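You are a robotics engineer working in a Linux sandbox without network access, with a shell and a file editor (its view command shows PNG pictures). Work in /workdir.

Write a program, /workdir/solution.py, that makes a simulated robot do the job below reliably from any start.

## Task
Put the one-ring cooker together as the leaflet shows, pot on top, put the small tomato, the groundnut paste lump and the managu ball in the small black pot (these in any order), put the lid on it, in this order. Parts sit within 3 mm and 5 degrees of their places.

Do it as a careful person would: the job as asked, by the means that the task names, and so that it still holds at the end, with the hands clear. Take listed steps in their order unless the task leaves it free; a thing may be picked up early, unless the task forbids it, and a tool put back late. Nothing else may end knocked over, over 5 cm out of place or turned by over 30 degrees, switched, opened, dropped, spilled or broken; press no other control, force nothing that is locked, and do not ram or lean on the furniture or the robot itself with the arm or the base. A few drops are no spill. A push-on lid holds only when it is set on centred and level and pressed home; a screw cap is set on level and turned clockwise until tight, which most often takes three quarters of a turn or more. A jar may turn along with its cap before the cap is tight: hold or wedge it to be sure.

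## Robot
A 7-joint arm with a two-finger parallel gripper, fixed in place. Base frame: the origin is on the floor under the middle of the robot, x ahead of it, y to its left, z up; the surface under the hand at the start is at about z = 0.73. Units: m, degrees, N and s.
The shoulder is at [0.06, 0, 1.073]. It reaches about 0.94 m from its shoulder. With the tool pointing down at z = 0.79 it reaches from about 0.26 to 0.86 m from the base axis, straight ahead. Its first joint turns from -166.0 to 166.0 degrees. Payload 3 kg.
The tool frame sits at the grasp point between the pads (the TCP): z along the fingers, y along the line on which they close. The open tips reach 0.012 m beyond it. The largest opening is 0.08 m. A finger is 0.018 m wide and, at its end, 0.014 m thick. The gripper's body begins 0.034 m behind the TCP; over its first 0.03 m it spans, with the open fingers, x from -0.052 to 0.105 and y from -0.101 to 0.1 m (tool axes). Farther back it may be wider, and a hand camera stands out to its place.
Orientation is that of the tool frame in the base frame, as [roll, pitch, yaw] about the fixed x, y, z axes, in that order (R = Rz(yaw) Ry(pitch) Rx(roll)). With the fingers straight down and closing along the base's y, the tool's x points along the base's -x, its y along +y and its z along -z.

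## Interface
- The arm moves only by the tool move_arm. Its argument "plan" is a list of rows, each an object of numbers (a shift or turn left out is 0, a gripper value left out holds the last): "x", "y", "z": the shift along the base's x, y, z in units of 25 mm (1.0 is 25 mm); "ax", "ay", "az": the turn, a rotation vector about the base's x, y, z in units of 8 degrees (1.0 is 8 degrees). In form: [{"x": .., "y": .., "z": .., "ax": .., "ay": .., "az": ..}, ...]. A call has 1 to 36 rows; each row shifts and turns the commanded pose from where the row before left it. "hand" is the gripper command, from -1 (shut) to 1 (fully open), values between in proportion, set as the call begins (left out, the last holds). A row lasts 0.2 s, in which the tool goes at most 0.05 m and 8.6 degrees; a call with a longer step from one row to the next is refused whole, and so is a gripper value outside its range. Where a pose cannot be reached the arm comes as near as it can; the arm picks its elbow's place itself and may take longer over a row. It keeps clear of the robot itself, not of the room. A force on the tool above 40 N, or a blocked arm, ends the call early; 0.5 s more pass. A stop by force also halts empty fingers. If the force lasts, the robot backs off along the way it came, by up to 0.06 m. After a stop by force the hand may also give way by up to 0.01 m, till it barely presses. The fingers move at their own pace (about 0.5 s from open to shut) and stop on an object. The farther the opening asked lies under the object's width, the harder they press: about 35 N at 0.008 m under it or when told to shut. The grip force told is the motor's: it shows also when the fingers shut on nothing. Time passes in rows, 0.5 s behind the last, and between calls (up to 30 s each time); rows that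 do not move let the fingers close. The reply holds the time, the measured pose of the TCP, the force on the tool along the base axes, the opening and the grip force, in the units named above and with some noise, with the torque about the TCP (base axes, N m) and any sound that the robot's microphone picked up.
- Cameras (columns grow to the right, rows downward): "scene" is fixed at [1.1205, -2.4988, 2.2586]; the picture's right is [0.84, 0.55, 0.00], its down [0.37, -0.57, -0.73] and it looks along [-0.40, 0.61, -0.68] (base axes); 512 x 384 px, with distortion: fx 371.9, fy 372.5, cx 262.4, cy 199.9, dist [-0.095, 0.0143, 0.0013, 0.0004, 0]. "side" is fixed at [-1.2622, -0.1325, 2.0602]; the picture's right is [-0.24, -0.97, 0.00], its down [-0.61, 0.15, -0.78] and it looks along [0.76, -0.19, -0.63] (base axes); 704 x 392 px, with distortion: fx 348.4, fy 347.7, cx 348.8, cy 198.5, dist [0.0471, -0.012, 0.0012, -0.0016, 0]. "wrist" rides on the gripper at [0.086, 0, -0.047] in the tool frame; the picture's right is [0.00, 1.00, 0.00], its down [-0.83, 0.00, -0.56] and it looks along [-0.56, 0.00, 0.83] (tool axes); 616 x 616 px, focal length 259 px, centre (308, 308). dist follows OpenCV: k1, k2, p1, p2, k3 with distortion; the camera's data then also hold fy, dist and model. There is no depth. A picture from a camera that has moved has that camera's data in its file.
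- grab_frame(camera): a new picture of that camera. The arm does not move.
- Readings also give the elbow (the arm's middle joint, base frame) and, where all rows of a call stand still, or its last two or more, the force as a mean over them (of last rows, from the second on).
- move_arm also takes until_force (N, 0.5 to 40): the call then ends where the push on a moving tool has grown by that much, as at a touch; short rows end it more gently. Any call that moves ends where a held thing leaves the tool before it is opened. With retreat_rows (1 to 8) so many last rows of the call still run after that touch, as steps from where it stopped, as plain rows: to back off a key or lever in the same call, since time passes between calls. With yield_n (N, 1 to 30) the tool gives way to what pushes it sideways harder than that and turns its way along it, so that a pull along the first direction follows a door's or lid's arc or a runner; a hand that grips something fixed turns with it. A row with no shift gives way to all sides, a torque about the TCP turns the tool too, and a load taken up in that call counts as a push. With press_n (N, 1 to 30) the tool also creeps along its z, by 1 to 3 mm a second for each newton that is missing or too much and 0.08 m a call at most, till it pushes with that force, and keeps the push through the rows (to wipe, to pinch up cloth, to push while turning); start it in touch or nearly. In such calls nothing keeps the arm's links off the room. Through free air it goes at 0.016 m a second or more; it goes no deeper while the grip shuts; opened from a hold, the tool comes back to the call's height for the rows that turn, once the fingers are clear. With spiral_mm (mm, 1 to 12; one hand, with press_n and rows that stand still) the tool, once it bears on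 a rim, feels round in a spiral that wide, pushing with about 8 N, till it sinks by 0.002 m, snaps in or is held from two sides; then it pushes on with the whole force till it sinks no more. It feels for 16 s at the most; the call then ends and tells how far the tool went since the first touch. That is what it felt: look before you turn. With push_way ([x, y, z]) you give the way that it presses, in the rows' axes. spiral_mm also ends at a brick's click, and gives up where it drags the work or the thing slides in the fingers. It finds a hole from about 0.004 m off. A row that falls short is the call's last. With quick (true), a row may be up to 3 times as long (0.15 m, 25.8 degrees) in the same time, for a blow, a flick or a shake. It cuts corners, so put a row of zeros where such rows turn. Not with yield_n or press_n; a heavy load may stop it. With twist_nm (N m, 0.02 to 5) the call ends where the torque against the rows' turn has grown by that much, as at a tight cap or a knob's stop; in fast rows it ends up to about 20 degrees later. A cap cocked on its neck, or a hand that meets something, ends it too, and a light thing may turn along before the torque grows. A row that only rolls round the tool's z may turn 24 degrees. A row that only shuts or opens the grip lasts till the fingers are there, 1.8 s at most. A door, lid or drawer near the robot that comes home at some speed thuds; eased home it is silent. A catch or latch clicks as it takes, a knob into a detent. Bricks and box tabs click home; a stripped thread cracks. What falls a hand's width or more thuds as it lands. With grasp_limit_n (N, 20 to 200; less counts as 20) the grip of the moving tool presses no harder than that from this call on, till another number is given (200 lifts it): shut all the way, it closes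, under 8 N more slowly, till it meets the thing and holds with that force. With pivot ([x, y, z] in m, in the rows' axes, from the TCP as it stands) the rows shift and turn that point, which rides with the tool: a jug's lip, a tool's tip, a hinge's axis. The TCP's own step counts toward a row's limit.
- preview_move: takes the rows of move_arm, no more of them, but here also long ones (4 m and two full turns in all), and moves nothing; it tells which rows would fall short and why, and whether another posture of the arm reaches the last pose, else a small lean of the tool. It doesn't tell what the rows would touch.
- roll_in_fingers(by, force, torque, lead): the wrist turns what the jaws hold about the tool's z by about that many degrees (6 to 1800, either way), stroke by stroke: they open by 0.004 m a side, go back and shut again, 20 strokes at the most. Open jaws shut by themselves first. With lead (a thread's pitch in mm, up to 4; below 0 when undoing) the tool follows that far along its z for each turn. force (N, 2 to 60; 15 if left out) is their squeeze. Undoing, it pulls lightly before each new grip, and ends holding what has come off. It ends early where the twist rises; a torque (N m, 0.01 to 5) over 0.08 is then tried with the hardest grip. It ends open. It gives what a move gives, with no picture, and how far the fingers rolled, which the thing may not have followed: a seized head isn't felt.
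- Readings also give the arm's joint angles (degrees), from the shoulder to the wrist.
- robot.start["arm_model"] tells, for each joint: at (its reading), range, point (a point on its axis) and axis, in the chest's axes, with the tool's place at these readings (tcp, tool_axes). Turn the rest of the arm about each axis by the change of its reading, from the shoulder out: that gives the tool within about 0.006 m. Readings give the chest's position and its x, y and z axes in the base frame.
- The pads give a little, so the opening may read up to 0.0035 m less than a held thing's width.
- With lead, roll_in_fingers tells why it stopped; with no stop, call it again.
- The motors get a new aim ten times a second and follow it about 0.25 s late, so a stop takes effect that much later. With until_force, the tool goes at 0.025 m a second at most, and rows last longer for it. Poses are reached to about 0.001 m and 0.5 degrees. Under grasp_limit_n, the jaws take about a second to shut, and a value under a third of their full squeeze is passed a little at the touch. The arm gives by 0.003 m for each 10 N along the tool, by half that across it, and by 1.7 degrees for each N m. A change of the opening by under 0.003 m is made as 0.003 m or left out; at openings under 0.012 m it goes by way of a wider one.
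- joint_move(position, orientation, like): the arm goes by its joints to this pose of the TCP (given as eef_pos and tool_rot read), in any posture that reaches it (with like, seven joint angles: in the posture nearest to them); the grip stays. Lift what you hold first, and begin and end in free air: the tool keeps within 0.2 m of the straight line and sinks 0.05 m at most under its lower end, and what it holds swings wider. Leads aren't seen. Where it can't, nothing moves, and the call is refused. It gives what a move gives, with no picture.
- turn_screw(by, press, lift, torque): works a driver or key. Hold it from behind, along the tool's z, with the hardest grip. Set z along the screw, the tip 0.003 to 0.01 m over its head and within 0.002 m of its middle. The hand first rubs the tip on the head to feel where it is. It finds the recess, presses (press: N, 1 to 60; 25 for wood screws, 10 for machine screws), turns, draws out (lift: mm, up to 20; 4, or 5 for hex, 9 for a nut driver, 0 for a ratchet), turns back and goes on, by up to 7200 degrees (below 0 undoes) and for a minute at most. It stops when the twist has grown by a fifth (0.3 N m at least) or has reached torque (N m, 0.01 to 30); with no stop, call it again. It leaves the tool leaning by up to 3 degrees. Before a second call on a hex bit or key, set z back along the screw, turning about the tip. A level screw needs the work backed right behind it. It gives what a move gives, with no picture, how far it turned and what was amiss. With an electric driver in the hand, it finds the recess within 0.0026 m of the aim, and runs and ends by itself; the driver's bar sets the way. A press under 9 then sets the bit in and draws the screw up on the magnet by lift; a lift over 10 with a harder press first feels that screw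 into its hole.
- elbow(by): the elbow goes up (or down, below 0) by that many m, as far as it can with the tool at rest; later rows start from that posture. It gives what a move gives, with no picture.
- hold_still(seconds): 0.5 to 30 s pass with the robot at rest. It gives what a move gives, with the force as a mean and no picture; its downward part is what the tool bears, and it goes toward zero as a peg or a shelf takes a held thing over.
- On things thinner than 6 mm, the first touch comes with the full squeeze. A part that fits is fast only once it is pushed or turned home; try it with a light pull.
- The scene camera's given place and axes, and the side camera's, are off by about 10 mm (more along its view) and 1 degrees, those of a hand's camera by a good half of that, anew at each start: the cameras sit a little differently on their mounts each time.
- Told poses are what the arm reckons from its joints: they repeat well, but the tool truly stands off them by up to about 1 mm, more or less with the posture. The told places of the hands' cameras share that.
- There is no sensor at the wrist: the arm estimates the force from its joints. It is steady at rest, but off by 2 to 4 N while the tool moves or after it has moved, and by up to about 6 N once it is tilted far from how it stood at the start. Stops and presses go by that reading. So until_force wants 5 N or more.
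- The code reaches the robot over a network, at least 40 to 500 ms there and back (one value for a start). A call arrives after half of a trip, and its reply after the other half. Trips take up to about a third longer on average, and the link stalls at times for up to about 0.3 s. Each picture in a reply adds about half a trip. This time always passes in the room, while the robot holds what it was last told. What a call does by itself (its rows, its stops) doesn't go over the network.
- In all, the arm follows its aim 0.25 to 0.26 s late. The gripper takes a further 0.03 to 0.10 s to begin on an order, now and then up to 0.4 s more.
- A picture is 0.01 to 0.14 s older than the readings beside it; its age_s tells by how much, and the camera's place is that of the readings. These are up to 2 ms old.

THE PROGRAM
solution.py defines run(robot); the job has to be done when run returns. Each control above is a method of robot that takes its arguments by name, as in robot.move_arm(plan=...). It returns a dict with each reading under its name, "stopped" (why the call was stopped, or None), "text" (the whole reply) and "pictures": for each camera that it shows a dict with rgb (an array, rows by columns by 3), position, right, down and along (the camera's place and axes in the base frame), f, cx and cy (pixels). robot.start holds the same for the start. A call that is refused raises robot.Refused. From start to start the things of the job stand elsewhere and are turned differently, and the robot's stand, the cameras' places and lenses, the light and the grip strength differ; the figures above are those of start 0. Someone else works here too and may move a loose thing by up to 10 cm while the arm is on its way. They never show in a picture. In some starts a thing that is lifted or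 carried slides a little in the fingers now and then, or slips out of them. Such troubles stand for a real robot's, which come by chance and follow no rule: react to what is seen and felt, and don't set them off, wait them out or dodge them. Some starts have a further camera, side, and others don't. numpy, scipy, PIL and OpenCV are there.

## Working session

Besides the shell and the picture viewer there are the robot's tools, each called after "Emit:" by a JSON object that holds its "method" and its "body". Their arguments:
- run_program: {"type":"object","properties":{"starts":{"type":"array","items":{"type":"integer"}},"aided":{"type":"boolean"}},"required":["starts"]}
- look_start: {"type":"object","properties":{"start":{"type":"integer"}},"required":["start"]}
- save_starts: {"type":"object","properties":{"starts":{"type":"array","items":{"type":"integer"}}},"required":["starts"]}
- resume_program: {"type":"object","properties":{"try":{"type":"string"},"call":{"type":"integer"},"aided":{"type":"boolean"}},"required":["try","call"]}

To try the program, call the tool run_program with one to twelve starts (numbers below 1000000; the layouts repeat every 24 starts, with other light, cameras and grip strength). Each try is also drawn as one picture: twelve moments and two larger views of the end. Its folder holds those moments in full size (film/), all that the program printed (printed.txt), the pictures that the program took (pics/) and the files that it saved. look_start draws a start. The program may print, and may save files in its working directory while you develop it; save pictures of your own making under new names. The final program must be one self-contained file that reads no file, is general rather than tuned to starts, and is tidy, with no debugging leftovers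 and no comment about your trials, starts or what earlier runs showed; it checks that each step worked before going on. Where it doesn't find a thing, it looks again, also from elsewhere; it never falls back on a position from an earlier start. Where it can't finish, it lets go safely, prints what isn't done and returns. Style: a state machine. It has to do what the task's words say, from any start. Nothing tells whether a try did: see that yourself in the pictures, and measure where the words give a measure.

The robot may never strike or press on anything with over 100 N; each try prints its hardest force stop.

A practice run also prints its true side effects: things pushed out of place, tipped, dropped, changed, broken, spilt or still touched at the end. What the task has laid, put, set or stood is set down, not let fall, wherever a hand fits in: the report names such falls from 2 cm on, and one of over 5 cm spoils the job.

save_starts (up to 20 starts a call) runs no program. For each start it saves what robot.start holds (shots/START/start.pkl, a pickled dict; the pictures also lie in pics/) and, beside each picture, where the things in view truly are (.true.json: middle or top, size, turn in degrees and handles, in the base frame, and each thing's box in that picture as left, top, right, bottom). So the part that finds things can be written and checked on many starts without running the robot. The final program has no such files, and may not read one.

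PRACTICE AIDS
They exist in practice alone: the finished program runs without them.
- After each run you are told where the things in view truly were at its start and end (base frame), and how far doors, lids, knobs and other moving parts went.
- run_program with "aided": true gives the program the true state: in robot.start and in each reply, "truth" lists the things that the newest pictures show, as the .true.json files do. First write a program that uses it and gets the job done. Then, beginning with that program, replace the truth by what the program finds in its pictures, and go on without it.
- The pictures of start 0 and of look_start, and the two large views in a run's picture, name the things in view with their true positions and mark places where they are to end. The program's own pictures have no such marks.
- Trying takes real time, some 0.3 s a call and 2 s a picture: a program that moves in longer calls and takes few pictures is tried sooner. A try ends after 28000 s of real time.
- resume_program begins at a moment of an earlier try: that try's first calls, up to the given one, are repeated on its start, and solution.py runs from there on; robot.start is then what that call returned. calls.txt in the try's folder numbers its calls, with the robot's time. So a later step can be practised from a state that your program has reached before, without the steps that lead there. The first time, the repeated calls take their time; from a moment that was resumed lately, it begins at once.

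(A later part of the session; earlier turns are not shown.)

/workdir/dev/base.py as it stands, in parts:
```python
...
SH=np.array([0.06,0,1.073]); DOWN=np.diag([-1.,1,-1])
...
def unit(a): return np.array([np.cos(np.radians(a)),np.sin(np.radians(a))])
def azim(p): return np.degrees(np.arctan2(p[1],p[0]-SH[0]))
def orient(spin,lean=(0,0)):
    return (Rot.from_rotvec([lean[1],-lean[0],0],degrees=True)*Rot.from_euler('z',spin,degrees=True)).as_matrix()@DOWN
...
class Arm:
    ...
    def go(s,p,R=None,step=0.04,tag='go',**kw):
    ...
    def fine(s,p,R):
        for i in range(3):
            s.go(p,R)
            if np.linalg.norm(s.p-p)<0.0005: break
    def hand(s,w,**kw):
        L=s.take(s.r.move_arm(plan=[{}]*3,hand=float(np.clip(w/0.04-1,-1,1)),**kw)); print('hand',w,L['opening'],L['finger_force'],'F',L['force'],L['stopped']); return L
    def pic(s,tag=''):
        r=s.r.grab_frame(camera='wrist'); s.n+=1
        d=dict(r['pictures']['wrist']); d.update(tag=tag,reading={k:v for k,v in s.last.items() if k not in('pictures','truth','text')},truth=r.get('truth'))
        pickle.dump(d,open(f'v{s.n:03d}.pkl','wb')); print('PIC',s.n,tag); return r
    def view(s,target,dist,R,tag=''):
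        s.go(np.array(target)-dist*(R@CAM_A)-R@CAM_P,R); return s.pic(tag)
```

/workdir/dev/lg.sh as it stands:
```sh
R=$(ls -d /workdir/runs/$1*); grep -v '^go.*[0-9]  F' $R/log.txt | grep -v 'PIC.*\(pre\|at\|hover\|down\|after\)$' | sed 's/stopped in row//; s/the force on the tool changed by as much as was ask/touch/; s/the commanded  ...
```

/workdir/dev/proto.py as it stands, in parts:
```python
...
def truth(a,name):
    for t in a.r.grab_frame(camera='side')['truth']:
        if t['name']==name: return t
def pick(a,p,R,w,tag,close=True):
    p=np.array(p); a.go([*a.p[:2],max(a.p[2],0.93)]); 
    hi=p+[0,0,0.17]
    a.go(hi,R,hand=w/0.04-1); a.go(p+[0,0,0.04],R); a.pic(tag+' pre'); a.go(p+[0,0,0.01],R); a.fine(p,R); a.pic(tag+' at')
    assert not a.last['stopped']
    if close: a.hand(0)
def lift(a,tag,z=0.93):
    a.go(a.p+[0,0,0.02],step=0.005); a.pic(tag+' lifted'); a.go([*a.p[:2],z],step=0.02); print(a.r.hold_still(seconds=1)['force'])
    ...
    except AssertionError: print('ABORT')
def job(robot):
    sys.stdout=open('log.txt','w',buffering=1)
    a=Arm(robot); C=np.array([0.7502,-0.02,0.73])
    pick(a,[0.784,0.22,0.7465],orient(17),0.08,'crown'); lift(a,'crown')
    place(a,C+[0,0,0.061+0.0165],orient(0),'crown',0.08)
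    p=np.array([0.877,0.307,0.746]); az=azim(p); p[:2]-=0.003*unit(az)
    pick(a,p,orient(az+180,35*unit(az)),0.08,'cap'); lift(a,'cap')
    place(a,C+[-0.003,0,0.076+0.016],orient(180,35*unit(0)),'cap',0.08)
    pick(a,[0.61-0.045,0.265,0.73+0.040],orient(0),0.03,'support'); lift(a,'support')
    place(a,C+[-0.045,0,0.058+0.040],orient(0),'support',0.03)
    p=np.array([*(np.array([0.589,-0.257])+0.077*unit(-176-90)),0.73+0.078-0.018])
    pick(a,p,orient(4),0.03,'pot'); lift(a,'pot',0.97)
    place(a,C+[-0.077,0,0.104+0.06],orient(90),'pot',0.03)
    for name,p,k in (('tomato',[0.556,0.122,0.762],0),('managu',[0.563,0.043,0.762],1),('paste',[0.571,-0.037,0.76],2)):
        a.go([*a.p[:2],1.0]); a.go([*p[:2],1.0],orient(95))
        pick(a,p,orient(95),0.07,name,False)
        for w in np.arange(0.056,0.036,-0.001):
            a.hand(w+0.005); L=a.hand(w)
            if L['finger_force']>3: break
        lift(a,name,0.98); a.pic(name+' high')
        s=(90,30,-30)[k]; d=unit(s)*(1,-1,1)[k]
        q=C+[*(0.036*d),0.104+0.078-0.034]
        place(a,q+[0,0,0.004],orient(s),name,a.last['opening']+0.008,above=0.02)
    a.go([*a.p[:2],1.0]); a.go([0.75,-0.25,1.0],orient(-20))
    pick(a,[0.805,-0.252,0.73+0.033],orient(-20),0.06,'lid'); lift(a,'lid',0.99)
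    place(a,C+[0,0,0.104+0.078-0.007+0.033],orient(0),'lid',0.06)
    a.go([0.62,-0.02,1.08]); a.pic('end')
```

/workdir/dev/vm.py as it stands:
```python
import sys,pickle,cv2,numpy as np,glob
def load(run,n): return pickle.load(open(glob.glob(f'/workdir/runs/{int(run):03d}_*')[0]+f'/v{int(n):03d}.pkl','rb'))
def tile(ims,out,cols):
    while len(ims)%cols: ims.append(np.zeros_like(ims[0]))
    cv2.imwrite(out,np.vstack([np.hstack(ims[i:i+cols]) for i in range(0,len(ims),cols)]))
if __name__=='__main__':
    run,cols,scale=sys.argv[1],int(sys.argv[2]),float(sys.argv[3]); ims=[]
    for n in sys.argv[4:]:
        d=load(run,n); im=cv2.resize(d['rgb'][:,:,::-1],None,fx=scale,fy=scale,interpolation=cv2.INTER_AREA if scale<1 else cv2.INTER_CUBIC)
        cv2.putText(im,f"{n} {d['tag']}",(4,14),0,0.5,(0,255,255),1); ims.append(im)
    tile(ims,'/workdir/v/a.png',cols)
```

```bash
cd /workdir; grep -A12 'PIC 33' runs/007*/log.txt | cut -c1-60 | tr '\n' ';'; python3 - <<'E'
s=open('dev/proto.py').read()
s=s[:s.index('def job')]+'''def job(robot):
    sys.stdout=open('log.txt','w',buffering=1)
    a=Arm(robot)
    for name,p,k,lim in (('tomato',[0.556,0.122,0.764],0,25),('managu',[0.563,0.043,0.765],1,12),('paste',[0.571,-0.037,0.763],2,8)):
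        a.go([*a.p[:2],0.9]); a.go([*p[:2],0.9],orient(80))
        pick(a,p,orient(80),0.07,name,False)
        for w in np.arange(0.054,0.02,-0.001):
            a.hand(w+0.006); L=a.hand(w); r=robot.hold_still(seconds=0.5); print('   then',r['opening'],r['finger_force'])
            if L['finger_force']>lim: break
        a.hand(0.07)
    for d in (0.008,0.018,0.029):
        t=truth(a,'small black pot'); print(t)
        c=np.array(t['centre'][:2]) if t else np.array([0.589,-0.257])
        p=np.array([*(c+0.077*unit(-176-90)),0.73+0.078-d])
        pick(a,p,orient(4),0.03,'pot'); lift(a,'pot',p[2]+0.05); a.pic('held'); robot.hold_still(seconds=10); a.pic('held')
        for t in a.pic('held')['truth']:
            if 'black' in t['name']: print(d,t)
        a.go(p+[0,0,0.02]); a.go(p,step=0.001); a.hand(0.03); a.go(p+[0,0,0.05])
'''
open('dev/proto2.py','w').write(s)
E
cat dev/base.py dev/proto2.py > solution.py
```

```text
PIC 33 managu at;hand 0.061 0.0611 0.0 F [1.7, -1.1, 1.0] None;hand 0.056 0.0562 0.0 F [2.0, -1.2, 1.0] None;hand 0.06 0.0603 0.0 F [1.8, -0.9, 1.1] None;hand 0.055 0.0551 0.2 F [1.8, -1.1, 0.8] None;hand 0.059 0.0592 0.1 F [1.9, -1.0, 1.1] None;hand 0.054 0.054 0.1 F [1.9, -1.4, 1.1] None;hand 0.057999999999999996 0.0581 0.0 F [1.9, -1.1, 1.1] None;hand 0.053 0.0533 0.1 F [1.9, -1.0, 0.9] None;hand 0.056999999999999995 0.0573 0.1 F [1.9, -1.0, 0.9] None;hand 0.052 0.0522 0.0 F [1.9, -1.0, 1.0] None;hand 0.055999999999999994 0.0562 0.2 F [1.9, -1.2, 1.1] None;hand 0.051 0.05 3.9 F [1.8, -1.1, 1.0] None;
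```

Emit:
{"method": "run_program", "body": {"starts": [26], "aided": true}}

```text
start 26: the program ran to its end; ended at 293 s after 237 calls; force stops 3, the hardest at 54 N; side effects: mg tomato broken; mg paste broken; mg pot is still touched; picture: runs/008_start26/film.png
truly, at the start (base frame, m): burner crown middle [0.784, 0.22, 0.74], turned 37.0 degrees; little burner cap middle [0.877, 0.307, 0.737], turned -13.0 degrees; square pan support middle [0.61, 0.265, 0.753], turned 0.0 degrees; small black pot middle [0.589, -0.257, 0.769], turned -176.0 degrees; small tomato middle [0.556, 0.122, 0.757], turned 25.0 degrees; pot top [0.589, -0.257, 0.734], turned -176.0 degrees; groundnut paste lump middle [0.571, -0.037, 0.755], turned -85.0 degrees; managu ball middle [0.563, 0.043, 0.758], turned -85.0 degrees; steel pot lid middle [0.805, -0.252, 0.75], turned -90.0 degrees; upper burr middle [0.565, 0.415, 0.74], turned -90.0 degrees; crank grip middle [0.655, 0.39, 0.758], turned -90.0 degrees; lower burr middle [0.565, 0.505, 0.737], turned -90.0 degrees; spacer collar middle [0.655, 0.455, 0.745], turned -90.0 degrees; prep board middle [0.563, 0.042, 0.734], turned -85.0 degrees; feed worm middle [0.655, 0.518, 0.747], turned -90.0 degrees; spindle cap middle [0.73, 0.382, 0.74], turned -90.0 degrees
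truly, at the end (base frame, m): burner crown middle [0.784, 0.22, 0.74], turned 37.0 degrees; little burner cap middle [0.877, 0.307, 0.737], turned -13.0 degrees; square pan support middle [0.61, 0.265, 0.753], turned 0.0 degrees; small black pot middle [0.519, -0.231, 0.769], turned -177.0 degrees; small tomato middle [0.555, 0.122, 0.757], turned 25.0 degrees; pot top [0.519, -0.231, 0.734], turned -177.0 degrees; groundnut paste lump middle [0.572, -0.038, 0.755], turned -86.0 degrees; managu ball middle [0.563, 0.044, 0.758], turned -85.0 degrees; steel pot lid middle [0.805, -0.252, 0.75], turned -90.0 degrees; one-ring cooker middle [0.748, -0.02, 0.769], turned -90.0 degrees; prep board middle [0.563, 0.042, 0.734], turned -85.0 degrees; leaflet middle [0.993, -0.012, 0.863], turned -89.0 degrees; sugar pot lid middle [0.695, -0.59, 0.745], turned -90.0 degrees
```

```bash
cd /workdir; R=$(ls -d runs/008*); grep -B1 then $R/log.txt | grep -v '^--' | paste - - | awk '$4>0.25{printf "%.4f: %s %sN -> %s %s | ",$2,$3,$4,$(NF-1),$NF}'; echo; grep "black\|^hand 0 " $R/log.txt | cut -c1-170
```

```text
0.0470: 0.0459 3.0N -> 0.0459 3.3 | 0.0460: 0.0466 1.6N -> 0.0466 2.1 | 0.0450: 0.0459 3.6N -> 0.0459 3.2 | 0.0440: 0.0455 4.0N -> 0.0455 4.3 | 0.0430: 0.0448 6.8N -> 0.0448 6.3 | 0.0420: 0.044 8.6N -> 0.044 9.2 | 0.0410: 0.0437 9.3N -> 0.0437 9.5 | 0.0400: 0.0429 11.5N -> 0.0429 11.5 | 0.0390: 0.0418 12.7N -> 0.0418 13.1 | 0.0380: 0.0414 11.9N -> 0.0414 12.4 | 0.0370: 0.0407 15.8N -> 0.0407 15.6 | 0.0360: 0.04 13.8N -> 0.04 13.9 | 0.0350: 0.0389 16.2N -> 0.0389 16.2 | 0.0340: 0.0381 16.4N -> 0.0381 16.2 | 0.0330: 0.0374 16.9N -> 0.0374 16.4 | 0.0320: 0.0366 16.5N -> 0.0366 16.7 | 0.0310: 0.0363 17.2N -> 0.0363 16.6 | 0.0300: 0.0348 17.2N -> 0.0348 17.6 | 0.0290: 0.034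 22.6N -> 0.0344 16.6 | 0.0280: 0.0337 17.4N -> 0.0337 17.7 | 0.0270: 0.0326 24.2N -> 0.0322 24.1 | 0.0260: 0.0322 24.6N -> 0.0322 23.8 | 0.0250: 0.0326 22.6N -> 0.0326 23.6 | 0.0240: 0.0322 24.6N -> 0.0322 24.6 | 0.0230: 0.0322 25.4N -> 0.0322 24.8 | 0.0500: 0.0488 3.5N -> 0.0488 3.8 | 0.0490: 0.0496 2.1N -> 0.0496 2.4 | 0.0480: 0.0488 3.5N -> 0.0488 3.2 | 0.0470: 0.0485 6.0N -> 0.0485 5.6 | 0.0460: 0.0481 6.4N -> 0.0481 7.0 | 0.0450: 0.0474 8.9N -> 0.0474 8.9 | 0.0440: 0.047 13.4N -> 0.047 12.3 | 0.0450: 0.0451 0.4N -> 0.0451 0.3 | 0.0440: 0.0433 1.5N -> 0.0429 1.5 | 0.0420: 0.0422 1.4N -> 0.0422 1.8 | 0.0410: 0.0414 2.2N -> 0.0414 3.1 | 0.0400: 0.0392 4.2N -> 0.0392 4.5 | 0.0390: 0.0392 0.6N -> 0.0392 0.1 | 0.0380: 0.0385 2.6N -> 0.0385 3.0 | 0.0370: 0.0377 4.1N -> 0.0377 4.6 | 0.0350: 0.034 1.8N -> 0.0363 3.1 | 0.0340: 0.0303 16.2N -> 0.0352 3.2 | 
{'name': 'small black pot', 'centre': [0.589, -0.257, 0.769], 'size': [0.221, 0.158, 0.078], 'yaw': -176.0, 'tilt': 0, 'foot_top_z': [0.73, 0.808]}
```

```bash
cd /workdir; python3 - <<'E'
import sys; sys.path.insert(0,'dev')
from vm import *
ims=[]
for r,n in ((8,2),(8,6),(8,7),(7,27),(7,15),(7,9)):
    d=load(r,n); im=d['rgb'][330:540,130:480,::-1]; im=(255*(im/255.)**0.7).astype(np.uint8); im=cv2.resize(im,None,fx=1.8,fy=1.8,interpolation=cv2.INTER_CUBIC); cv2.putText(im,f"{r}/{n} {d['tag']} {d['reading']['eef_pos']}",(4,14),0,0.5,(0,255,255),1); ims.append(im)
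tile(ims,'v/a.png',3)
E
grep -n 'stopped' runs/008*/log.txt | cut -c1-100 | tail -12; grep -A1 'hand 0.07 ' runs/008*/log.txt | cut -c1-100
```

```text
195:hand 0.04399999999999999 0.0433 1.5 F [2.2, -0.5, 0.8] stopped in row 3: the held thing left the
198:hand 0.04299999999999999 0.0429 0.0 F [2.3, -0.5, 1.1] stopped in row 3: the held thing left the
204:hand 0.04099999999999999 0.0414 2.2 F [2.1, -0.3, 1.0] stopped in row 3: the held thing left the
207:hand 0.03999999999999999 0.0392 4.2 F [2.2, -0.5, 1.1] stopped in row 3: the held thing left the
210:hand 0.038999999999999986 0.0392 0.6 F [2.1, -0.4, 1.1] stopped in row 3: the held thing left th
219:hand 0.03599999999999998 0.0363 0.1 F [2.2, -0.5, 1.1] stopped in row 3: the held thing left the
222:hand 0.03499999999999998 0.034 1.8 F [2.2, -0.5, 1.1] stopped in row 3: the held thing left the 
225:hand 0.03399999999999998 0.0303 16.2 F [2.3, -0.6, 0.8] stopped in row 3: the held thing left th
234:go [ 0.5836 -0.1802  0.8   ] err [ 6.2 -0.2 20.2] 1.9 stopped in row 1: the force on the tool pa
235:go [ 0.5836 -0.1802  0.8   ] err [10.3  0.6 20.6] 1.8 stopped in row 1: the force on the tool pa
236:go [ 0.5836 -0.1802  0.8   ] err [10.2  0.1 20.6] 1.6 stopped in row 1: the force on the tool pa
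hand 0.07 0.0699 0.0 F [1.4, -1.2, -1.4] None
go [0.5555 0.1218 0.9   ] err [-0.5  0.3  0.8] 0.0  F [2.0, -0.1, -0.2] M [-0.04, 0.22, -0.09] g 0.0
--
hand 0.07 0.0699 0.1 F [1.4, -0.8, 0.6] None
go [0.5633 0.0431 0.9   ] err [-1.2  0.4 -0.7] 0.1  F [1.9, -0.4, -0.4] M [-0.11, 0.15, -0.01] g 0.0
--
hand 0.07 0.0699 0.0 F [2.2, -0.3, 0.8] None
{'name': 'small black pot', 'centre': [0.589, -0.257, 0.769], 'size': [0.221, 0.158, 0.078], 'yaw': 
```

View /workdir/v/a.png

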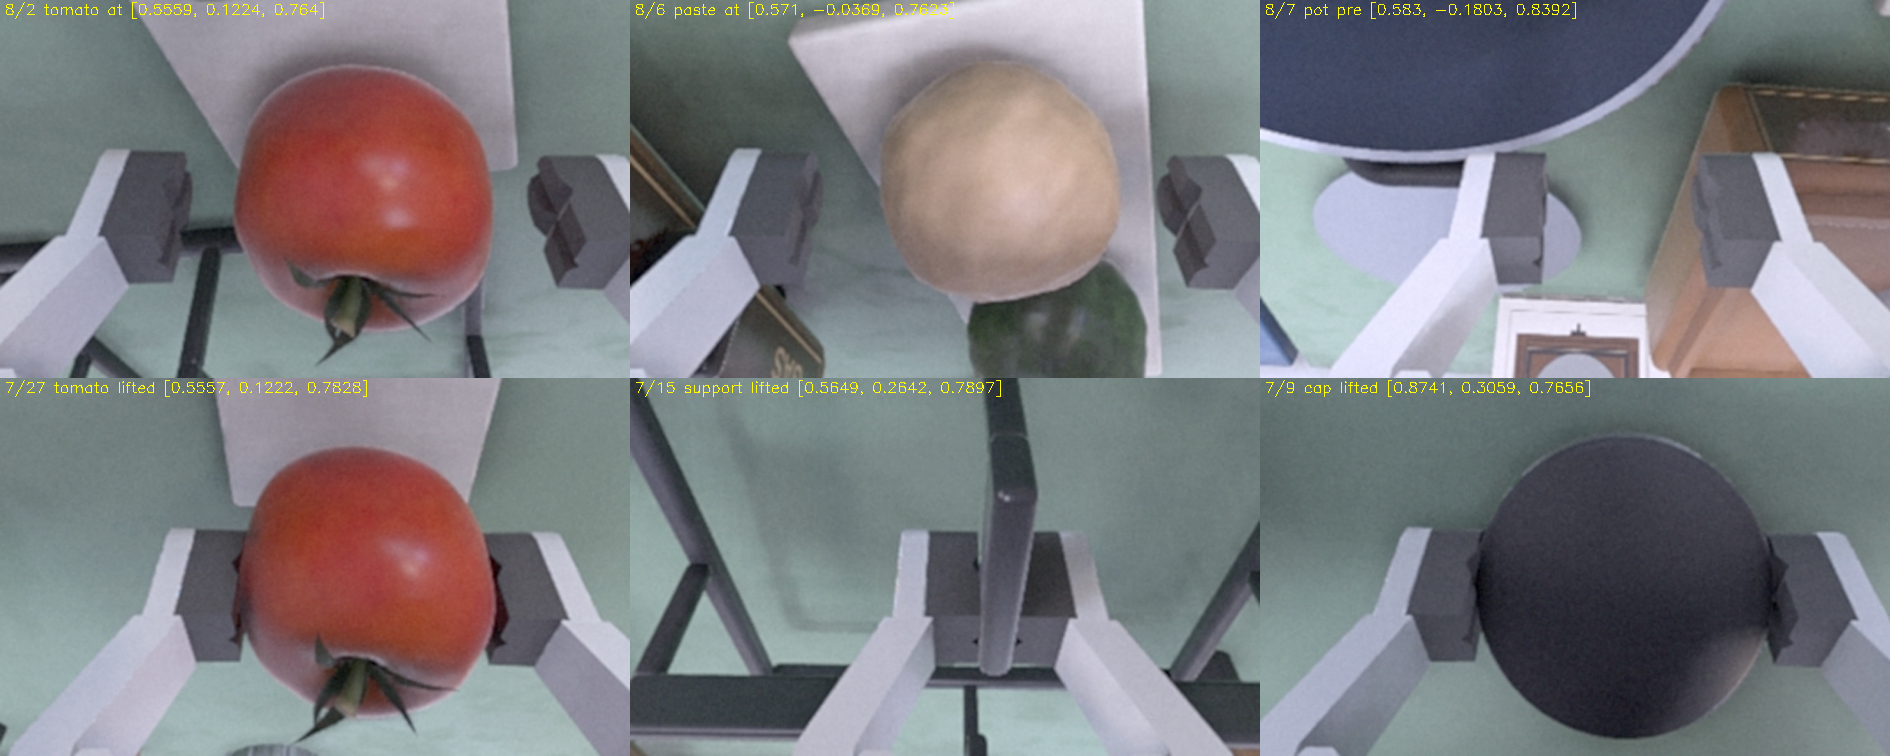

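```bash
cd /workdir; python3 - <<'E'
s=open('dev/proto.py').read()
s=s[:s.index('def job')]+'''def where(a,name):
    for c in ('wrist','side','scene'):
        try:
            for t in a.r.grab_frame(camera=c)['truth']:
                if name in t['name']: return t
        except Exception as e: pass
def job(robot):
    sys.stdout=open('log.txt','w',buffering=1)
    a=Arm(robot)
    a.go([0.57,-0.037,0.9],orient(80)); a.go([0.57,-0.037,0.82]); c=where(a,'paste')['centre']
    for rep,extra in enumerate((0,0,0.002,0)):
        p=np.array([*c[:2],0.759]); a.go(p+[0,0,0.02],orient(80),hand=0.7); a.fine(p,orient(80))
        for w in np.arange(0.051,0.02,-0.001):
            a.hand(w+0.005); L=a.hand(w)
            if L['finger_force']>0.8: break
        if extra: a.hand(w+0.005); a.hand(w-extra)
        a.pic('paste gripped'); a.go(p+[0,0,0.015],step=0.005,tag='LIFT')
        for i in range(3):
            r=robot.hold_still(seconds=4); print('   then',r['opening'],r['finger_force'],r['stopped'])
        a.pic('paste lifted'); print(where(a,'paste'))
        a.go(p,step=0.005,tag='DOWN'); a.hand(0.068); c=where(a,'paste')['centre']
    a.go([0.55,-0.037,0.9]); a.go([0.55,-0.2,0.92],orient(0)); a.go([0.55,-0.2,0.85],orient(0))
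    for d in (0.008,0.018,0.029):
        t=where(a,'small black pot'); print(t)
        p=np.array([*(np.array(t['centre'][:2])+0.077*unit(t['yaw']-90)),0.73+0.078-d]); R=orient(t['yaw']+180)
        a.go([*p[:2],0.85],R,hand=-0.25); a.go(p+[0,0,0.01]); a.fine(p,R); assert not a.last['stopped']; a.hand(0); a.go(p+[0,0,0.03],step=0.005); a.pic('held'); print(where(a,'black')); robot.hold_still(seconds=10); a.pic('held')
        print(where(a,'black'))
        a.go(p+[0,0,0.02]); a.go(p,step=0.001); a.hand(0.03); a.go(p+[0,0,0.06])
'''
open('dev/proto2.py','w').write(s)
E
cat dev/base.py dev/proto2.py > solution.py
```

```text
(no output)
```

Emit:
{"method": "run_program", "body": {"starts": [50], "aided": true}}

```text
start 50: the program ran to its end; ended at 254 s after 172 calls; force stops 1, the hardest at 40 N; side effects: none; picture: runs/009_start50/film.png
truly, at the start (base frame, m): burner crown middle [0.784, 0.22, 0.74], turned 37.0 degrees; little burner cap middle [0.877, 0.307, 0.737], turned -13.0 degrees; square pan support middle [0.61, 0.265, 0.753], turned 0.0 degrees; small black pot middle [0.589, -0.257, 0.769], turned -176.0 degrees; small tomato middle [0.556, 0.122, 0.757], turned 25.0 degrees; pot top [0.589, -0.257, 0.734], turned -176.0 degrees; groundnut paste lump middle [0.571, -0.037, 0.755], turned -85.0 degrees; managu ball middle [0.563, 0.043, 0.758], turned -85.0 degrees; steel pot lid middle [0.805, -0.252, 0.75], turned -90.0 degrees; upper burr middle [0.565, 0.415, 0.74], turned -90.0 degrees; crank grip middle [0.655, 0.39, 0.758], turned -90.0 degrees; lower burr middle [0.565, 0.505, 0.737], turned -90.0 degrees; spacer collar middle [0.655, 0.455, 0.745], turned -90.0 degrees; feed worm middle [0.655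, 0.518, 0.747], turned -90.0 degrees; prep board middle [0.563, 0.042, 0.734], turned -85.0 degrees; spindle cap middle [0.73, 0.382, 0.74], turned -90.0 degrees
truly, at the end (base frame, m): burner crown middle [0.784, 0.22, 0.74], turned 37.0 degrees; little burner cap middle [0.877, 0.307, 0.737], turned -13.0 degrees; square pan support middle [0.61, 0.265, 0.753], turned 0.0 degrees; small black pot middle [0.615, -0.282, 0.769], turned 178.0 degrees; small tomato middle [0.556, 0.122, 0.757], turned 25.0 degrees; pot top [0.615, -0.282, 0.734], turned 178.0 degrees; groundnut paste lump middle [0.575, -0.037, 0.755], turned -83.0 degrees; managu ball middle [0.563, 0.044, 0.758], turned -85.0 degrees; steel pot lid middle [0.805, -0.252, 0.75], turned -90.0 degrees; one-ring cooker middle [0.748, -0.02, 0.769], turned -90.0 degrees; prep board middle [0.563, 0.042, 0.734], turned -85.0 degrees; sugar pot lid middle [0.695, -0.59, 0.745], turned -90.0 degrees; leaflet middle [0.993, -0.012, 0.863], turned -89.0 degrees; sugar pot middle [0.825, -0.59, 0.759], turned -90.0 degrees
```

```bash
cd /workdir; bash dev/lg.sh 009 | grep -v PIC | sed "s/'size.*'yaw'//; s/ F \[.*\] \(None\)\?//" | cut -c1-150
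```

```text
hand 0.04499999999999999 0.0433 0.9
LIFT [ 0.571 -0.037  0.774] err [-2.5  0.3 -4.8] 1.2 26.4
   then 0.0433 1.2 None
   then 0.0433 0.7 None
   then 0.0433 0.5 None
{'name': 'groundnut paste lump', 'centre': [0.569, -0.037, 0.764], : -84.0, 'tilt': 1, 'foot_top_z': [0.746, 0.781]}
DOWN [ 0.571 -0.037  0.759] err [ 0.7 -0.2  2.2] 0.6 41.4
hand 0.04499999999999999 0.045 0.6
hand 0.04399999999999999 0.0428 1.7 2: the held thing left the tool; 
LIFT [ 0.572 -0.038  0.774] err [-0.7 -0.4  0.2] 0.0 67.4
   then 0.0426 1.4 None
   then 0.0426 1.4 None
   then 0.0426 1.5 None
{'name': 'groundnut paste lump', 'centre': [0.572, -0.038, 0.769], : -84.0, 'tilt': 0, 'foot_top_z': [0.752, 0.787]}
DOWN [ 0.572 -0.038  0.759] err [ 0.6 -0.2  0.7] 0.1 82.6
hand 0.04499999999999999 0.0448 0.3 3: the held thing left the tool; 
hand 0.04399999999999999 0.0441 0.3 3: the held thing left the tool; 
hand 0.04299999999999999 0.0426 1.5 3: the held thing left the tool; 
hand 0.04099999999999999 0.041 1.7 3: the held thing left the tool; 
LIFT [ 0.573 -0.038  0.774] err [-1.  -0.1 -0.6] 0.1 115.2
   then 0.041 2.4 None
   then 0.041 2.0 None
   then 0.041 1.9 None
{'name': 'groundnut paste lump', 'centre': [0.573, -0.037, 0.768], : -84.0, 'tilt': 0, 'foot_top_z': [0.751, 0.786]}
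DOWN [ 0.573 -0.038  0.759] err [ 1.  -0.2  1.1] 0.1  3: the force on the tool passed its limit at 40 N (the g 0.041 1.7 [  12   31  -14  132   22 
hand 0.04499999999999999 0.0435 1.3 3: the held thing left the tool; 
LIFT [ 0.574 -0.038  0.774] err [-0.5 -0.3 -0.6] 0.1 154.1
   then 0.0435 1.3 None
   then 0.0435 0.8 None
   then 0.0435 1.0 None
{'name': 'groundnut paste lump', 'centre': [0.574, -0.038, 0.768], : -83.0, 'tilt': 0, 'foot_top_z': [0.751, 0.786]}
DOWN [ 0.574 -0.038  0.759] err [0.3 0.4 1.1] 0.1 169.1
{'name': 'small black pot', 'centre': [0.619, -0.293, 0.769], : -176.0, 'tilt': 0, 'foot_top_z': [0.73, 0.808]}
hand 0 0.0047 38.0
{'name': 'small black pot', 'centre': [0.616, -0.289, 0.792], : 178.0, 'tilt': 5, 'foot_top_z': [0.745, 0.84]}
{'name': 'small black pot', 'centre': [0.616, -0.289, 0.792], : 178.0, 'tilt': 5, 'foot_top_z': [0.745, 0.84]}
{'name': 'small black pot', 'centre': [0.615, -0.289, 0.769], : 178.0, 'tilt': 0, 'foot_top_z': [0.73, 0.808]}
hand 0 0.0053 37.7
{'name': 'small black pot', 'centre': [0.614, -0.285, 0.793], : 178.0, 'tilt': 5, 'foot_top_z': [0.747, 0.838]}
{'name': 'small black pot', 'centre': [0.615, -0.285, 0.792], : 178.0, 'tilt': 5, 'foot_top_z': [0.747, 0.838]}
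{'name': 'small black pot', 'centre': [0.616, -0.286, 0.769], : 178.0, 'tilt': 0, 'foot_top_z': [0.73, 0.808]}
hand 0 0.0053 38.0
{'name': 'small black pot', 'centre': [0.615, -0.282, 0.791], : 177.0, 'tilt': 5, 'foot_top_z': [0.745, 0.837]}
{'name': 'small black pot', 'centre': [0.615, -0.282, 0.791], : 177.0, 'tilt': 5, 'foot_top_z': [0.745, 0.837]}
```

```bash
cd /workdir; cat dev/base.py > solution.py; cat >> solution.py <<'E'
import sys
def run(robot):
    sys.stdout=open('log.txt','w',buffering=1)
    a=Arm(robot); T={}
    def pic(tag):
        for t in a.pic(tag)['truth']: T[t['name']]=t
    a.go([*a.p[:2],1.12])
    az=float(np.clip(azim(a.p),-60,60))
    for d in (az,0,45,-45):
        a.go([*(SH[:2]+0.45*unit(d)),1.12],orient(d)); pic('find')
        if 'one-ring cooker' in T: break
    if 'one-ring cooker' in T: c=np.array(T['one-ring cooker']['centre'])
    else: c=np.array(T['steel pot lid']['centre']); c[:2]+=0.26*unit(azim(c)+100)
    az=azim(c); r=np.hypot(*(c[:2]-SH[:2]))
    for d in (-35,0,35):
        a.go([*(SH[:2]+0.45*unit(az+d)),1.12],orient(az+d)); pic('near')
    a.go([*(SH[:2]+0.62*unit(az+30)),1.10],orient(az+30+100)); pic('mid')
    for d in (24,0,-24):
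        a.go([*(SH[:2]+(r+0.04)*unit(az+d)),1.06],orient(az+d+180,30*unit(az+d))); pic('far')
    c[2]=0.79
    for s,dist in ((130,0.25),(40,0.22),(-70,0.25)):
        a.view(c,dist,orient(az+s),'close')
    json.dump(T,open('truth.json','w'))
E
```

```text
(no output)
```

Emit:
{"method": "run_program", "body": {"starts": [48,49,51,53,57,58,61,62,65,66,67,71], "aided": true}}

```text
start 48: the program ran to its end; ended at 60 s after 29 calls; force stops 0; side effects: none; picture: runs/010_start48/film.png
truly, at the start (base frame, m): burner crown middle [0.475, 0.778, 0.74], turned -135.0 degrees; little burner cap middle [0.526, 0.655, 0.737], turned 170.0 degrees; square pan support middle [0.329, 0.622, 0.753], turned -47.0 degrees; small black pot middle [0.599, 0.197, 0.769], turned -44.0 degrees; small tomato middle [0.39, 0.244, 0.757], turned -159.0 degrees; pot top [0.599, 0.197, 0.734], turned -44.0 degrees; groundnut paste lump middle [0.389, 0.404, 0.755], turned 91.0 degrees; managu ball middle [0.39, 0.323, 0.758], turned 91.0 degrees; steel pot lid middle [0.768, 0.343, 0.75], turned 123.0 degrees
truly, at the end (base frame, m): burner crown middle [0.475, 0.778, 0.74], turned -135.0 degrees; little burner cap middle [0.526, 0.655, 0.737], turned 170.0 degrees; square pan support middle [0.329, 0.622, 0.753], turned -47.0 degrees; small black pot middle [0.599, 0.197, 0.769], turned -44.0 degrees; small tomato middle [0.39, 0.244, 0.757], turned -159.0 degrees; groundnut paste lump middle [0.389, 0.404, 0.755], turned 91.0 degrees; managu ball middle [0.39, 0.323, 0.758], turned 91.0 degrees; steel pot lid middle [0.768, 0.343, 0.75], turned 123.0 degrees; one-ring cooker middle [0.614, 0.515, 0.769], turned -45.0 degrees; leaflet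 middle [0.8, 0.68, 0.863], turned -45.0 degrees; prep board middle [0.389, 0.324, 0.734], turned 91.0 degrees; crank grip middle [0.258, 0.739, 0.758], turned -45.0 degrees; mill spindle middle [0.336, 0.909, 0.829], turned -45.0 degrees; mill thumb nut middle [0.271, 0.832, 0.739], turned -45.0 degrees

start 49: the program ran to its end; ended at 57 s after 29 calls; force stops 0; side effects: none; picture: runs/010_start49/film.png
truly, at the start (base frame, m): burner crown middle [0.719, -0.408, 0.74], turned 33.0 degrees; little burner cap middle [0.66, -0.331, 0.737], turned -33.0 degrees; square pan support middle [0.555, -0.189, 0.753], turned 32.0 degrees; small black pot middle [0.164, -0.496, 0.769], turned -82.0 degrees; small tomato middle [0.354, -0.218, 0.757], turned 54.0 degrees; pot top [0.164, -0.496, 0.734], turned -82.0 degrees; groundnut paste lump middle [0.443, -0.35, 0.755], turned -56.0 degrees; managu ball middle [0.398, -0.283, 0.758], turned -56.0 degrees; steel pot lid middle [0.417, -0.687, 0.75], turned -124.0 degrees; prep board middle [0.399, -0.284, 0.734], turned -56.0 degrees; one-ring cooker middle [0.55, -0.507, 0.769], turned -135.0 degrees
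truly, at the end (base frame, m): burner crown middle [0.719, -0.408, 0.74], turned 33.0 degrees; little burner cap middle [0.66, -0.331, 0.737], turned -33.0 degrees; square pan support middle [0.555, -0.189, 0.753], turned 32.0 degrees; small black pot middle [0.164, -0.496, 0.769], turned -82.0 degrees; small tomato middle [0.354, -0.218, 0.757], turned 54.0 degrees; pot top [0.164, -0.496, 0.734], turned -82.0 degrees; groundnut paste lump middle [0.443, -0.35, 0.755], turned -56.0 degrees; managu ball middle [0.398, -0.283, 0.758], turned -56.0 degrees; steel pot lid middle [0.417, -0.687, 0.75], turned -124.0 degrees; one-ring cooker middle [0.55, -0.507, 0.769], turned -135.0 degrees; leaflet middle [0.718, -0.675, 0.863], turned -135.0 degrees; prep board middle [0.399, -0.284, 0.734], turned -56.0 degrees; crank grip middle [0.774, -0.152, 0.758], turned -135.0 degrees

start 51: the program ran to its end; ended at 32 s after 23 calls; force stops 0; side effects: none; picture: runs/010_start51/film.png
truly, at the start (base frame, m): burner crown middle [0.825, 0.255, 0.74], turned 168.0 degrees; little burner cap middle [0.728, 0.209, 0.737], turned -28.0 degrees; square pan support middle [0.539, 0.245, 0.753], turned 12.0 degrees; small black pot middle [0.536, -0.255, 0.769], turned -173.0 degrees; small tomato middle [0.56, -0.091, 0.757], turned -73.0 degrees; groundnut paste lump middle [0.4, -0.082, 0.755], turned 177.0 degrees; managu ball middle [0.481, -0.086, 0.758], turned 177.0 degrees; steel pot lid middle [0.771, -0.287, 0.75], turned -91.0 degrees; prep board middle [0.48, -0.087, 0.734], turned 177.0 degrees; one-ring cooker middle [0.748, -0.02, 0.769], turned -90.0 degrees
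truly, at the end (base frame, m): burner crown middle [0.825, 0.255, 0.74], turned 168.0 degrees; little burner cap middle [0.728, 0.209, 0.737], turned -28.0 degrees; square pan support middle [0.539, 0.245, 0.753], turned 12.0 degrees; small black pot middle [0.536, -0.255, 0.769], turned -173.0 degrees; small tomato middle [0.56, -0.091, 0.757], turned -73.0 degrees; groundnut paste lump middle [0.4, -0.082, 0.755], turned 177.0 degrees; managu ball middle [0.481, -0.086, 0.758], turned 177.0 degrees; steel pot lid middle [0.771, -0.287, 0.75], turned -91.0 degrees; one-ring cooker middle [0.748, -0.02, 0.769], turned -90.0 degrees; leaflet middle [0.986, -0.02, 0.863], turned -90.0 degrees; prep board middle [0.48, -0.087, 0.734], turned 177.0 degrees; crank grip middle [0.655, 0.39, 0.758], turned -90.0 degrees

start 53: the program ran to its end; ended at 43 s after 29 calls; force stops 0; side effects: none; picture: runs/010_start53/film.png
truly, at the start (base frame, m): burner crown middle [0.681, 0.159, 0.74], turned -111.0 degrees; little burner cap middle [0.866, 0.328, 0.737], turned 13.0 degrees; square pan support middle [0.537, 0.166, 0.753], turned 0.0 degrees; small black pot middle [0.633, -0.277, 0.769], turned 69.0 degrees; small tomato middle [0.413, -0.047, 0.757], turned 99.0 degrees; pot top [0.633, -0.277, 0.734], turned 69.0 degrees; groundnut paste lump middle [0.57, -0.079, 0.755], turned -11.0 degrees; managu ball middle [0.491, -0.063, 0.758], turned -11.0 degrees; steel pot lid middle [0.848, -0.296, 0.75], turned -88.0 degrees; prep board middle [0.492, -0.063, 0.734], turned -11.0 degrees
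truly, at the end (base frame, m): burner crown middle [0.681, 0.159, 0.74], turned -111.0 degrees; little burner cap middle [0.866, 0.328, 0.737], turned 13.0 degrees; square pan support middle [0.537, 0.166, 0.753], turned 0.0 degrees; small black pot middle [0.633, -0.277, 0.769], turned 69.0 degrees; small tomato middle [0.413, -0.047, 0.757], turned 99.0 degrees; pot top [0.633, -0.277, 0.734], turned 69.0 degrees; groundnut paste lump middle [0.57, -0.079, 0.755], turned -11.0 degrees; managu ball middle [0.491, -0.063, 0.758], turned -11.0 degrees; steel pot lid middle [0.848, -0.296, 0.75], turned -88.0 degrees; one-ring cooker middle [0.798, -0.02, 0.769], turned -90.0 degrees; leaflet middle [1.044, -0.036, 0.863], turned -91.0 degrees; prep board middle [0.492, -0.063, 0.734], turned -11.0 degrees

start 57: the program ran to its end; ended at 37 s after 25 calls; force stops 0; side effects: none; picture: runs/010_start57/film.png
truly, at the start (base frame, m): burner crown middle [0.893, 0.273, 0.74], turned -89.0 degrees; little burner cap middle [0.787, 0.199, 0.737], turned -87.0 degrees; square pan support middle [0.54, 0.197, 0.753], turned -87.0 degrees; small black pot middle [0.526, -0.267, 0.769], turned -15.0 degrees; small tomato middle [0.548, 0.051, 0.757], turned 17.0 degrees; pot top [0.526, -0.267, 0.734], turned -15.0 degrees; groundnut paste lump middle [0.539, -0.109, 0.755], turned -93.0 degrees; managu ball middle [0.544, -0.028, 0.758], turned -93.0 degrees; steel pot lid middle [0.79, -0.258, 0.75], turned -82.0 degrees
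truly, at the end (base frame, m): burner crown middle [0.893, 0.273, 0.74], turned -89.0 degrees; little burner cap middle [0.787, 0.199, 0.737], turned -87.0 degrees; square pan support middle [0.54, 0.197, 0.753], turned -87.0 degrees; small black pot middle [0.526, -0.267, 0.769], turned -15.0 degrees; small tomato middle [0.548, 0.051, 0.757], turned 17.0 degrees; pot top [0.526, -0.267, 0.734], turned -15.0 degrees; groundnut paste lump middle [0.539, -0.109, 0.755], turned -93.0 degrees; managu ball middle [0.544, -0.028, 0.758], turned -93.0 degrees; steel pot lid middle [0.79, -0.258, 0.75], turned -82.0 degrees; one-ring cooker middle [0.748, -0.02, 0.769], turned -90.0 degrees; leaflet middle [0.986, -0.02, 0.863], turned -90.0 degrees; prep board middle [0.544, -0.029, 0.734], turned -93.0 degrees; spindle cap middle [0.73, 0.382, 0.74], turned -90.0 degrees; crank grip middle [0.655, 0.39, 0.758], turned -90.0 degrees

start 58: the program ran to its end; ended at 52 s after 29 calls; force stops 0; side effects: none; picture: runs/010_start58/film.png
truly, at the start (base frame, m): burner crown middle [0.676, -0.426, 0.74], turned -6.0 degrees; little burner cap middle [0.831, -0.415, 0.737], turned -60.0 degrees; square pan support middle [0.589, -0.261, 0.753], turned -131.0 degrees; small black pot middle [0.208, -0.566, 0.769], turned -54.0 degrees; small tomato middle [0.338, -0.274, 0.757], turned 32.0 degrees; pot top [0.208, -0.566, 0.734], turned -54.0 degrees; groundnut paste lump middle [0.369, -0.43, 0.755], turned -78.0 degrees; managu ball middle [0.353, -0.351, 0.758], turned -78.0 degrees; steel pot lid middle [0.362, -0.739, 0.75], turned -133.0 degrees; prep board middle [0.354, -0.352, 0.734], turned -78.0 degrees
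truly, at the end (base frame, m): burner crown middle [0.676, -0.426, 0.74], turned -6.0 degrees; little burner cap middle [0.831, -0.415, 0.737], turned -60.0 degrees; square pan support middle [0.589, -0.261, 0.753], turned -131.0 degrees; small black pot middle [0.208, -0.566, 0.769], turned -54.0 degrees; small tomato middle [0.338, -0.274, 0.757], turned 32.0 degrees; groundnut paste lump middle [0.369, -0.43, 0.755], turned -78.0 degrees; managu ball middle [0.353, -0.351, 0.758], turned -78.0 degrees; steel pot lid middle [0.362, -0.739, 0.75], turned -133.0 degrees; one-ring cooker middle [0.515, -0.543, 0.769], turned -135.0 degrees; leaflet middle [0.674, -0.728, 0.863], turned -134.0 degrees; prep board middle [0.354, -0.352, 0.734], turned -78.0 degrees; crank grip middle [0.739, -0.187, 0.758], turned -135.0 degrees

start 61: the program ran to its end; ended at 49 s after 29 calls; force stops 0; side effects: none; picture: runs/010_start61/film.png
truly, at the start (base frame, m): burner crown middle [0.839, 0.365, 0.74], turned -79.0 degrees; little burner cap middle [0.801, 0.459, 0.737], turned -50.0 degrees; square pan support middle [0.583, 0.425, 0.753], turned -112.0 degrees; small black pot middle [0.505, -0.059, 0.769], turned -13.0 degrees; small tomato middle [0.427, 0.111, 0.757], turned 155.0 degrees; groundnut paste lump middle [0.539, 0.224, 0.755], turned 45.0 degrees; managu ball middle [0.483, 0.167, 0.758], turned 45.0 degrees; steel pot lid middle [0.769, -0.092, 0.75], turned 114.0 degrees; prep board middle [0.483, 0.168, 0.734], turned 45.0 degrees
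truly, at the end (base frame, m): burner crown middle [0.839, 0.365, 0.74], turned -79.0 degrees; little burner cap middle [0.801, 0.459, 0.737], turned -50.0 degrees; square pan support middle [0.583, 0.425, 0.753], turned -112.0 degrees; small black pot middle [0.505, -0.059, 0.769], turned -13.0 degrees; small tomato middle [0.427, 0.111, 0.757], turned 155.0 degrees; groundnut paste lump middle [0.539, 0.224, 0.755], turned 45.0 degrees; managu ball middle [0.483, 0.167, 0.758], turned 45.0 degrees; steel pot lid middle [0.769, -0.092, 0.75], turned 114.0 degrees; one-ring cooker middle [0.748, 0.18, 0.769], turned -90.0 degrees; leaflet middle [0.994, 0.209, 0.863], turned -91.0 degrees; prep board middle [0.483, 0.168, 0.734], turned 45.0 degrees; crank grip middle [0.655, 0.59, 0.758], turned -90.0 degrees

start 62: the program ran to its end; ended at 38 s after 25 calls; force stops 0; side effects: none; picture: runs/010_start62/film.png
truly, at the start (base frame, m): burner crown middle [0.825, 0.064, 0.74], turned 116.0 degrees; little burner cap middle [0.909, 0.198, 0.737], turned 72.0 degrees; square pan support middle [0.634, 0.109, 0.753], turned 81.0 degrees; small black pot middle [0.494, -0.364, 0.769], turned 65.0 degrees; small tomato middle [0.4, -0.055, 0.757], turned 111.0 degrees; pot top [0.494, -0.364, 0.734], turned 65.0 degrees; groundnut paste lump middle [0.56, -0.053, 0.755], turned 1.0 degrees; managu ball middle [0.479, -0.054, 0.758], turned 1.0 degrees; steel pot lid middle [0.796, -0.401, 0.75], turned -88.0 degrees
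truly, at the end (base frame, m): burner crown middle [0.825, 0.064, 0.74], turned 116.0 degrees; little burner cap middle [0.909, 0.198, 0.737], turned 72.0 degrees; square pan support middle [0.634, 0.109, 0.753], turned 81.0 degrees; small black pot middle [0.494, -0.364, 0.769], turned 65.0 degrees; small tomato middle [0.4, -0.055, 0.757], turned 111.0 degrees; pot top [0.494, -0.364, 0.734], turned 65.0 degrees; groundnut paste lump middle [0.56, -0.053, 0.755], turned 1.0 degrees; managu ball middle [0.479, -0.054, 0.758], turned 1.0 degrees; steel pot lid middle [0.796, -0.401, 0.75], turned -88.0 degrees; one-ring cooker middle [0.748, -0.12, 0.769], turned -90.0 degrees; leaflet middle [0.992, -0.082, 0.863], turned -91.0 degrees; prep board middle [0.48, -0.054, 0.734], turned 1.0 degrees; spindle cap middle [0.73, 0.282, 0.74], turned -90.0 degrees; crank grip middle [0.655, 0.29, 0.758], turned -90.0 degrees; mill spindle middle [0.83, 0.355, 0.829], turned -90.0 degrees

start 65: the program ran to its end; ended at 43 s after 25 calls; force stops 0; side effects: none; picture: runs/010_start65/film.png
truly, at the start (base frame, m): burner crown middle [0.792, 0.428, 0.74], turned 14.0 degrees; little burner cap middle [0.772, 0.312, 0.737], turned -23.0 degrees; square pan support middle [0.587, 0.348, 0.753], turned 94.0 degrees; small black pot middle [0.455, -0.204, 0.769], turned 101.0 degrees; small tomato middle [0.539, 0.171, 0.757], turned 24.0 degrees; pot top [0.455, -0.204, 0.734], turned 101.0 degrees; groundnut paste lump middle [0.551, 0.012, 0.755], turned -86.0 degrees; managu ball middle [0.545, 0.092, 0.758], turned -86.0 degrees; steel pot lid middle [0.77, -0.206, 0.75], turned 66.0 degrees; prep board middle [0.546, 0.091, 0.734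], turned -86.0 degrees
truly, at the end (base frame, m): burner crown middle [0.792, 0.428, 0.74], turned 14.0 degrees; little burner cap middle [0.772, 0.312, 0.737], turned -23.0 degrees; square pan support middle [0.587, 0.348, 0.753], turned 94.0 degrees; small black pot middle [0.455, -0.204, 0.769], turned 101.0 degrees; small tomato middle [0.539, 0.171, 0.757], turned 24.0 degrees; pot top [0.455, -0.204, 0.734], turned 101.0 degrees; groundnut paste lump middle [0.551, 0.012, 0.755], turned -86.0 degrees; managu ball middle [0.545, 0.092, 0.758], turned -86.0 degrees; steel pot lid middle [0.77, -0.206, 0.75], turned 66.0 degrees; one-ring cooker middle [0.748, 0.08, 0.769], turned -90.0 degrees; prep board middle [0.546, 0.091, 0.734], turned -86.0 degrees; leaflet middle [0.998, 0.068, 0.863], turned -90.0 degrees; spindle cap middle [0.73, 0.482, 0.74], turned -90.0 degrees; crank grip middle [0.655, 0.49, 0.758], turned -90.0 degrees

start 66: the program ran to its end; ended at 37 s after 29 calls; force stops 0; side effects: none; picture: runs/010_start66/film.png
truly, at the start (base frame, m): burner crown middle [0.568, 0.548, 0.74], turned 37.0 degrees; little burner cap middle [0.524, 0.731, 0.737], turned -97.0 degrees; square pan support middle [0.367, 0.482, 0.753], turned 80.0 degrees; small black pot middle [0.697, 0.093, 0.769], turned -138.0 degrees; small tomato middle [0.521, 0.351, 0.757], turned -18.0 degrees; pot top [0.697, 0.093, 0.734], turned -138.0 degrees; groundnut paste lump middle [0.422, 0.225, 0.755], turned -128.0 degrees; managu ball middle [0.472, 0.289, 0.758], turned -128.0 degrees; steel pot lid middle [0.867, 0.316, 0.75], turned -37.0 degrees; prep board middle [0.472, 0.288, 0.734], turned -128.0 degrees
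truly, at the end (base frame, m): burner crown middle [0.568, 0.548, 0.74], turned 37.0 degrees; little burner cap middle [0.524, 0.731, 0.737], turned -97.0 degrees; square pan support middle [0.367, 0.482, 0.753], turned 80.0 degrees; small black pot middle [0.697, 0.093, 0.769], turned -138.0 degrees; small tomato middle [0.521, 0.351, 0.757], turned -18.0 degrees; pot top [0.697, 0.093, 0.734], turned -138.0 degrees; groundnut paste lump middle [0.422, 0.225, 0.755], turned -128.0 degrees; managu ball middle [0.472, 0.289, 0.758], turned -128.0 degrees; steel pot lid middle [0.867, 0.316, 0.75], turned -37.0 degrees; one-ring cooker middle [0.685, 0.444, 0.769], turned -45.0 degrees; leaflet middle [0.853, 0.612, 0.863], turned -45.0 degrees; prep board middle [0.472, 0.288, 0.734], turned -128.0 degrees

start 67: the program ran to its end; ended at 47 s after 29 calls; force stops 0; side effects: none; picture: runs/010_start67/film.png
truly, at the start (base frame, m): burner crown middle [0.499, 0.651, 0.74], turned 138.0 degrees; little burner cap middle [0.402, 0.74, 0.737], turned -176.0 degrees; square pan support middle [0.295, 0.546, 0.753], turned -52.0 degrees; small black pot middle [0.656, 0.203, 0.769], turned -148.0 degrees; small tomato middle [0.445, 0.242, 0.757], turned -130.0 degrees; pot top [0.656, 0.203, 0.734], turned -148.0 degrees; groundnut paste lump middle [0.365, 0.38, 0.755], turned 120.0 degrees; managu ball middle [0.405, 0.31, 0.758], turned 120.0 degrees; steel pot lid middle [0.817, 0.376, 0.75], turned -51.0 degrees; prep board middle [0.405, 0.311, 0.734], turned 120.0 degrees; one-ring cooker middle [0.614, 0.515, 0.769], turned -45.0 degrees
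truly, at the end (base frame, m): burner crown middle [0.499, 0.651, 0.74], turned 138.0 degrees; little burner cap middle [0.402, 0.74, 0.737], turned -176.0 degrees; square pan support middle [0.295, 0.546, 0.753], turned -52.0 degrees; small black pot middle [0.656, 0.203, 0.769], turned -148.0 degrees; small tomato middle [0.445, 0.242, 0.757], turned -130.0 degrees; groundnut paste lump middle [0.365, 0.38, 0.755], turned 120.0 degrees; managu ball middle [0.405, 0.31, 0.758], turned 120.0 degrees; steel pot lid middle [0.817, 0.376, 0.75], turned -51.0 degrees; one-ring cooker middle [0.614, 0.515, 0.769], turned -45.0 degrees; leaflet middle [0.781, 0.697, 0.863], turned -46.0 degrees; prep board middle [0.405, 0.311, 0.734], turned 120.0 degrees

start 71: the program ran to its end; ended at 46 s after 29 calls; force stops 0; side effects: none; picture: runs/010_start71/film.png
truly, at the start (base frame, m): burner crown middle [0.49, 0.382, 0.74], turned 150.0 degrees; little burner cap middle [0.515, 0.73, 0.737], turned 157.0 degrees; square pan support middle [0.353, 0.611, 0.753], turned -39.0 degrees; small black pot middle [0.613, 0.118, 0.769], turned 101.0 degrees; small tomato middle [0.266, 0.431, 0.757], turned 71.0 degrees; pot top [0.613, 0.118, 0.734], turned 101.0 degrees; groundnut paste lump middle [0.39, 0.33, 0.755], turned -39.0 degrees; managu ball middle [0.328, 0.381, 0.758], turned -39.0 degrees; steel pot lid middle [0.788, 0.313, 0.75], turned -61.0 degrees; prep board middle [0.329, 0.38, 0.734], turned -39.0 degrees
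truly, at the end (base frame, m): burner crown middle [0.49, 0.382, 0.74], turned 150.0 degrees; little burner cap middle [0.515, 0.73, 0.737], turned 157.0 degrees; square pan support middle [0.353, 0.611, 0.753], turned -39.0 degrees; small black pot middle [0.613, 0.118, 0.769], turned 101.0 degrees; small tomato middle [0.266, 0.431, 0.757], turned 71.0 degrees; groundnut paste lump middle [0.39, 0.33, 0.755], turned -39.0 degrees; managu ball middle [0.328, 0.381, 0.758], turned -39.0 degrees; steel pot lid middle [0.788, 0.313, 0.75], turned -61.0 degrees; one-ring cooker middle [0.614, 0.515, 0.769], turned -45.0 degrees; leaflet middle [0.782, 0.683, 0.863], turned -45.0 degrees; prep board middle [0.329, 0.38, 0.734], turned -39.0 degrees; spindle cap middle [0.317, 0.786, 0.74], turned -45.0 degrees; crank grip middle [0.258, 0.739, 0.758], turned -45.0 degrees
```

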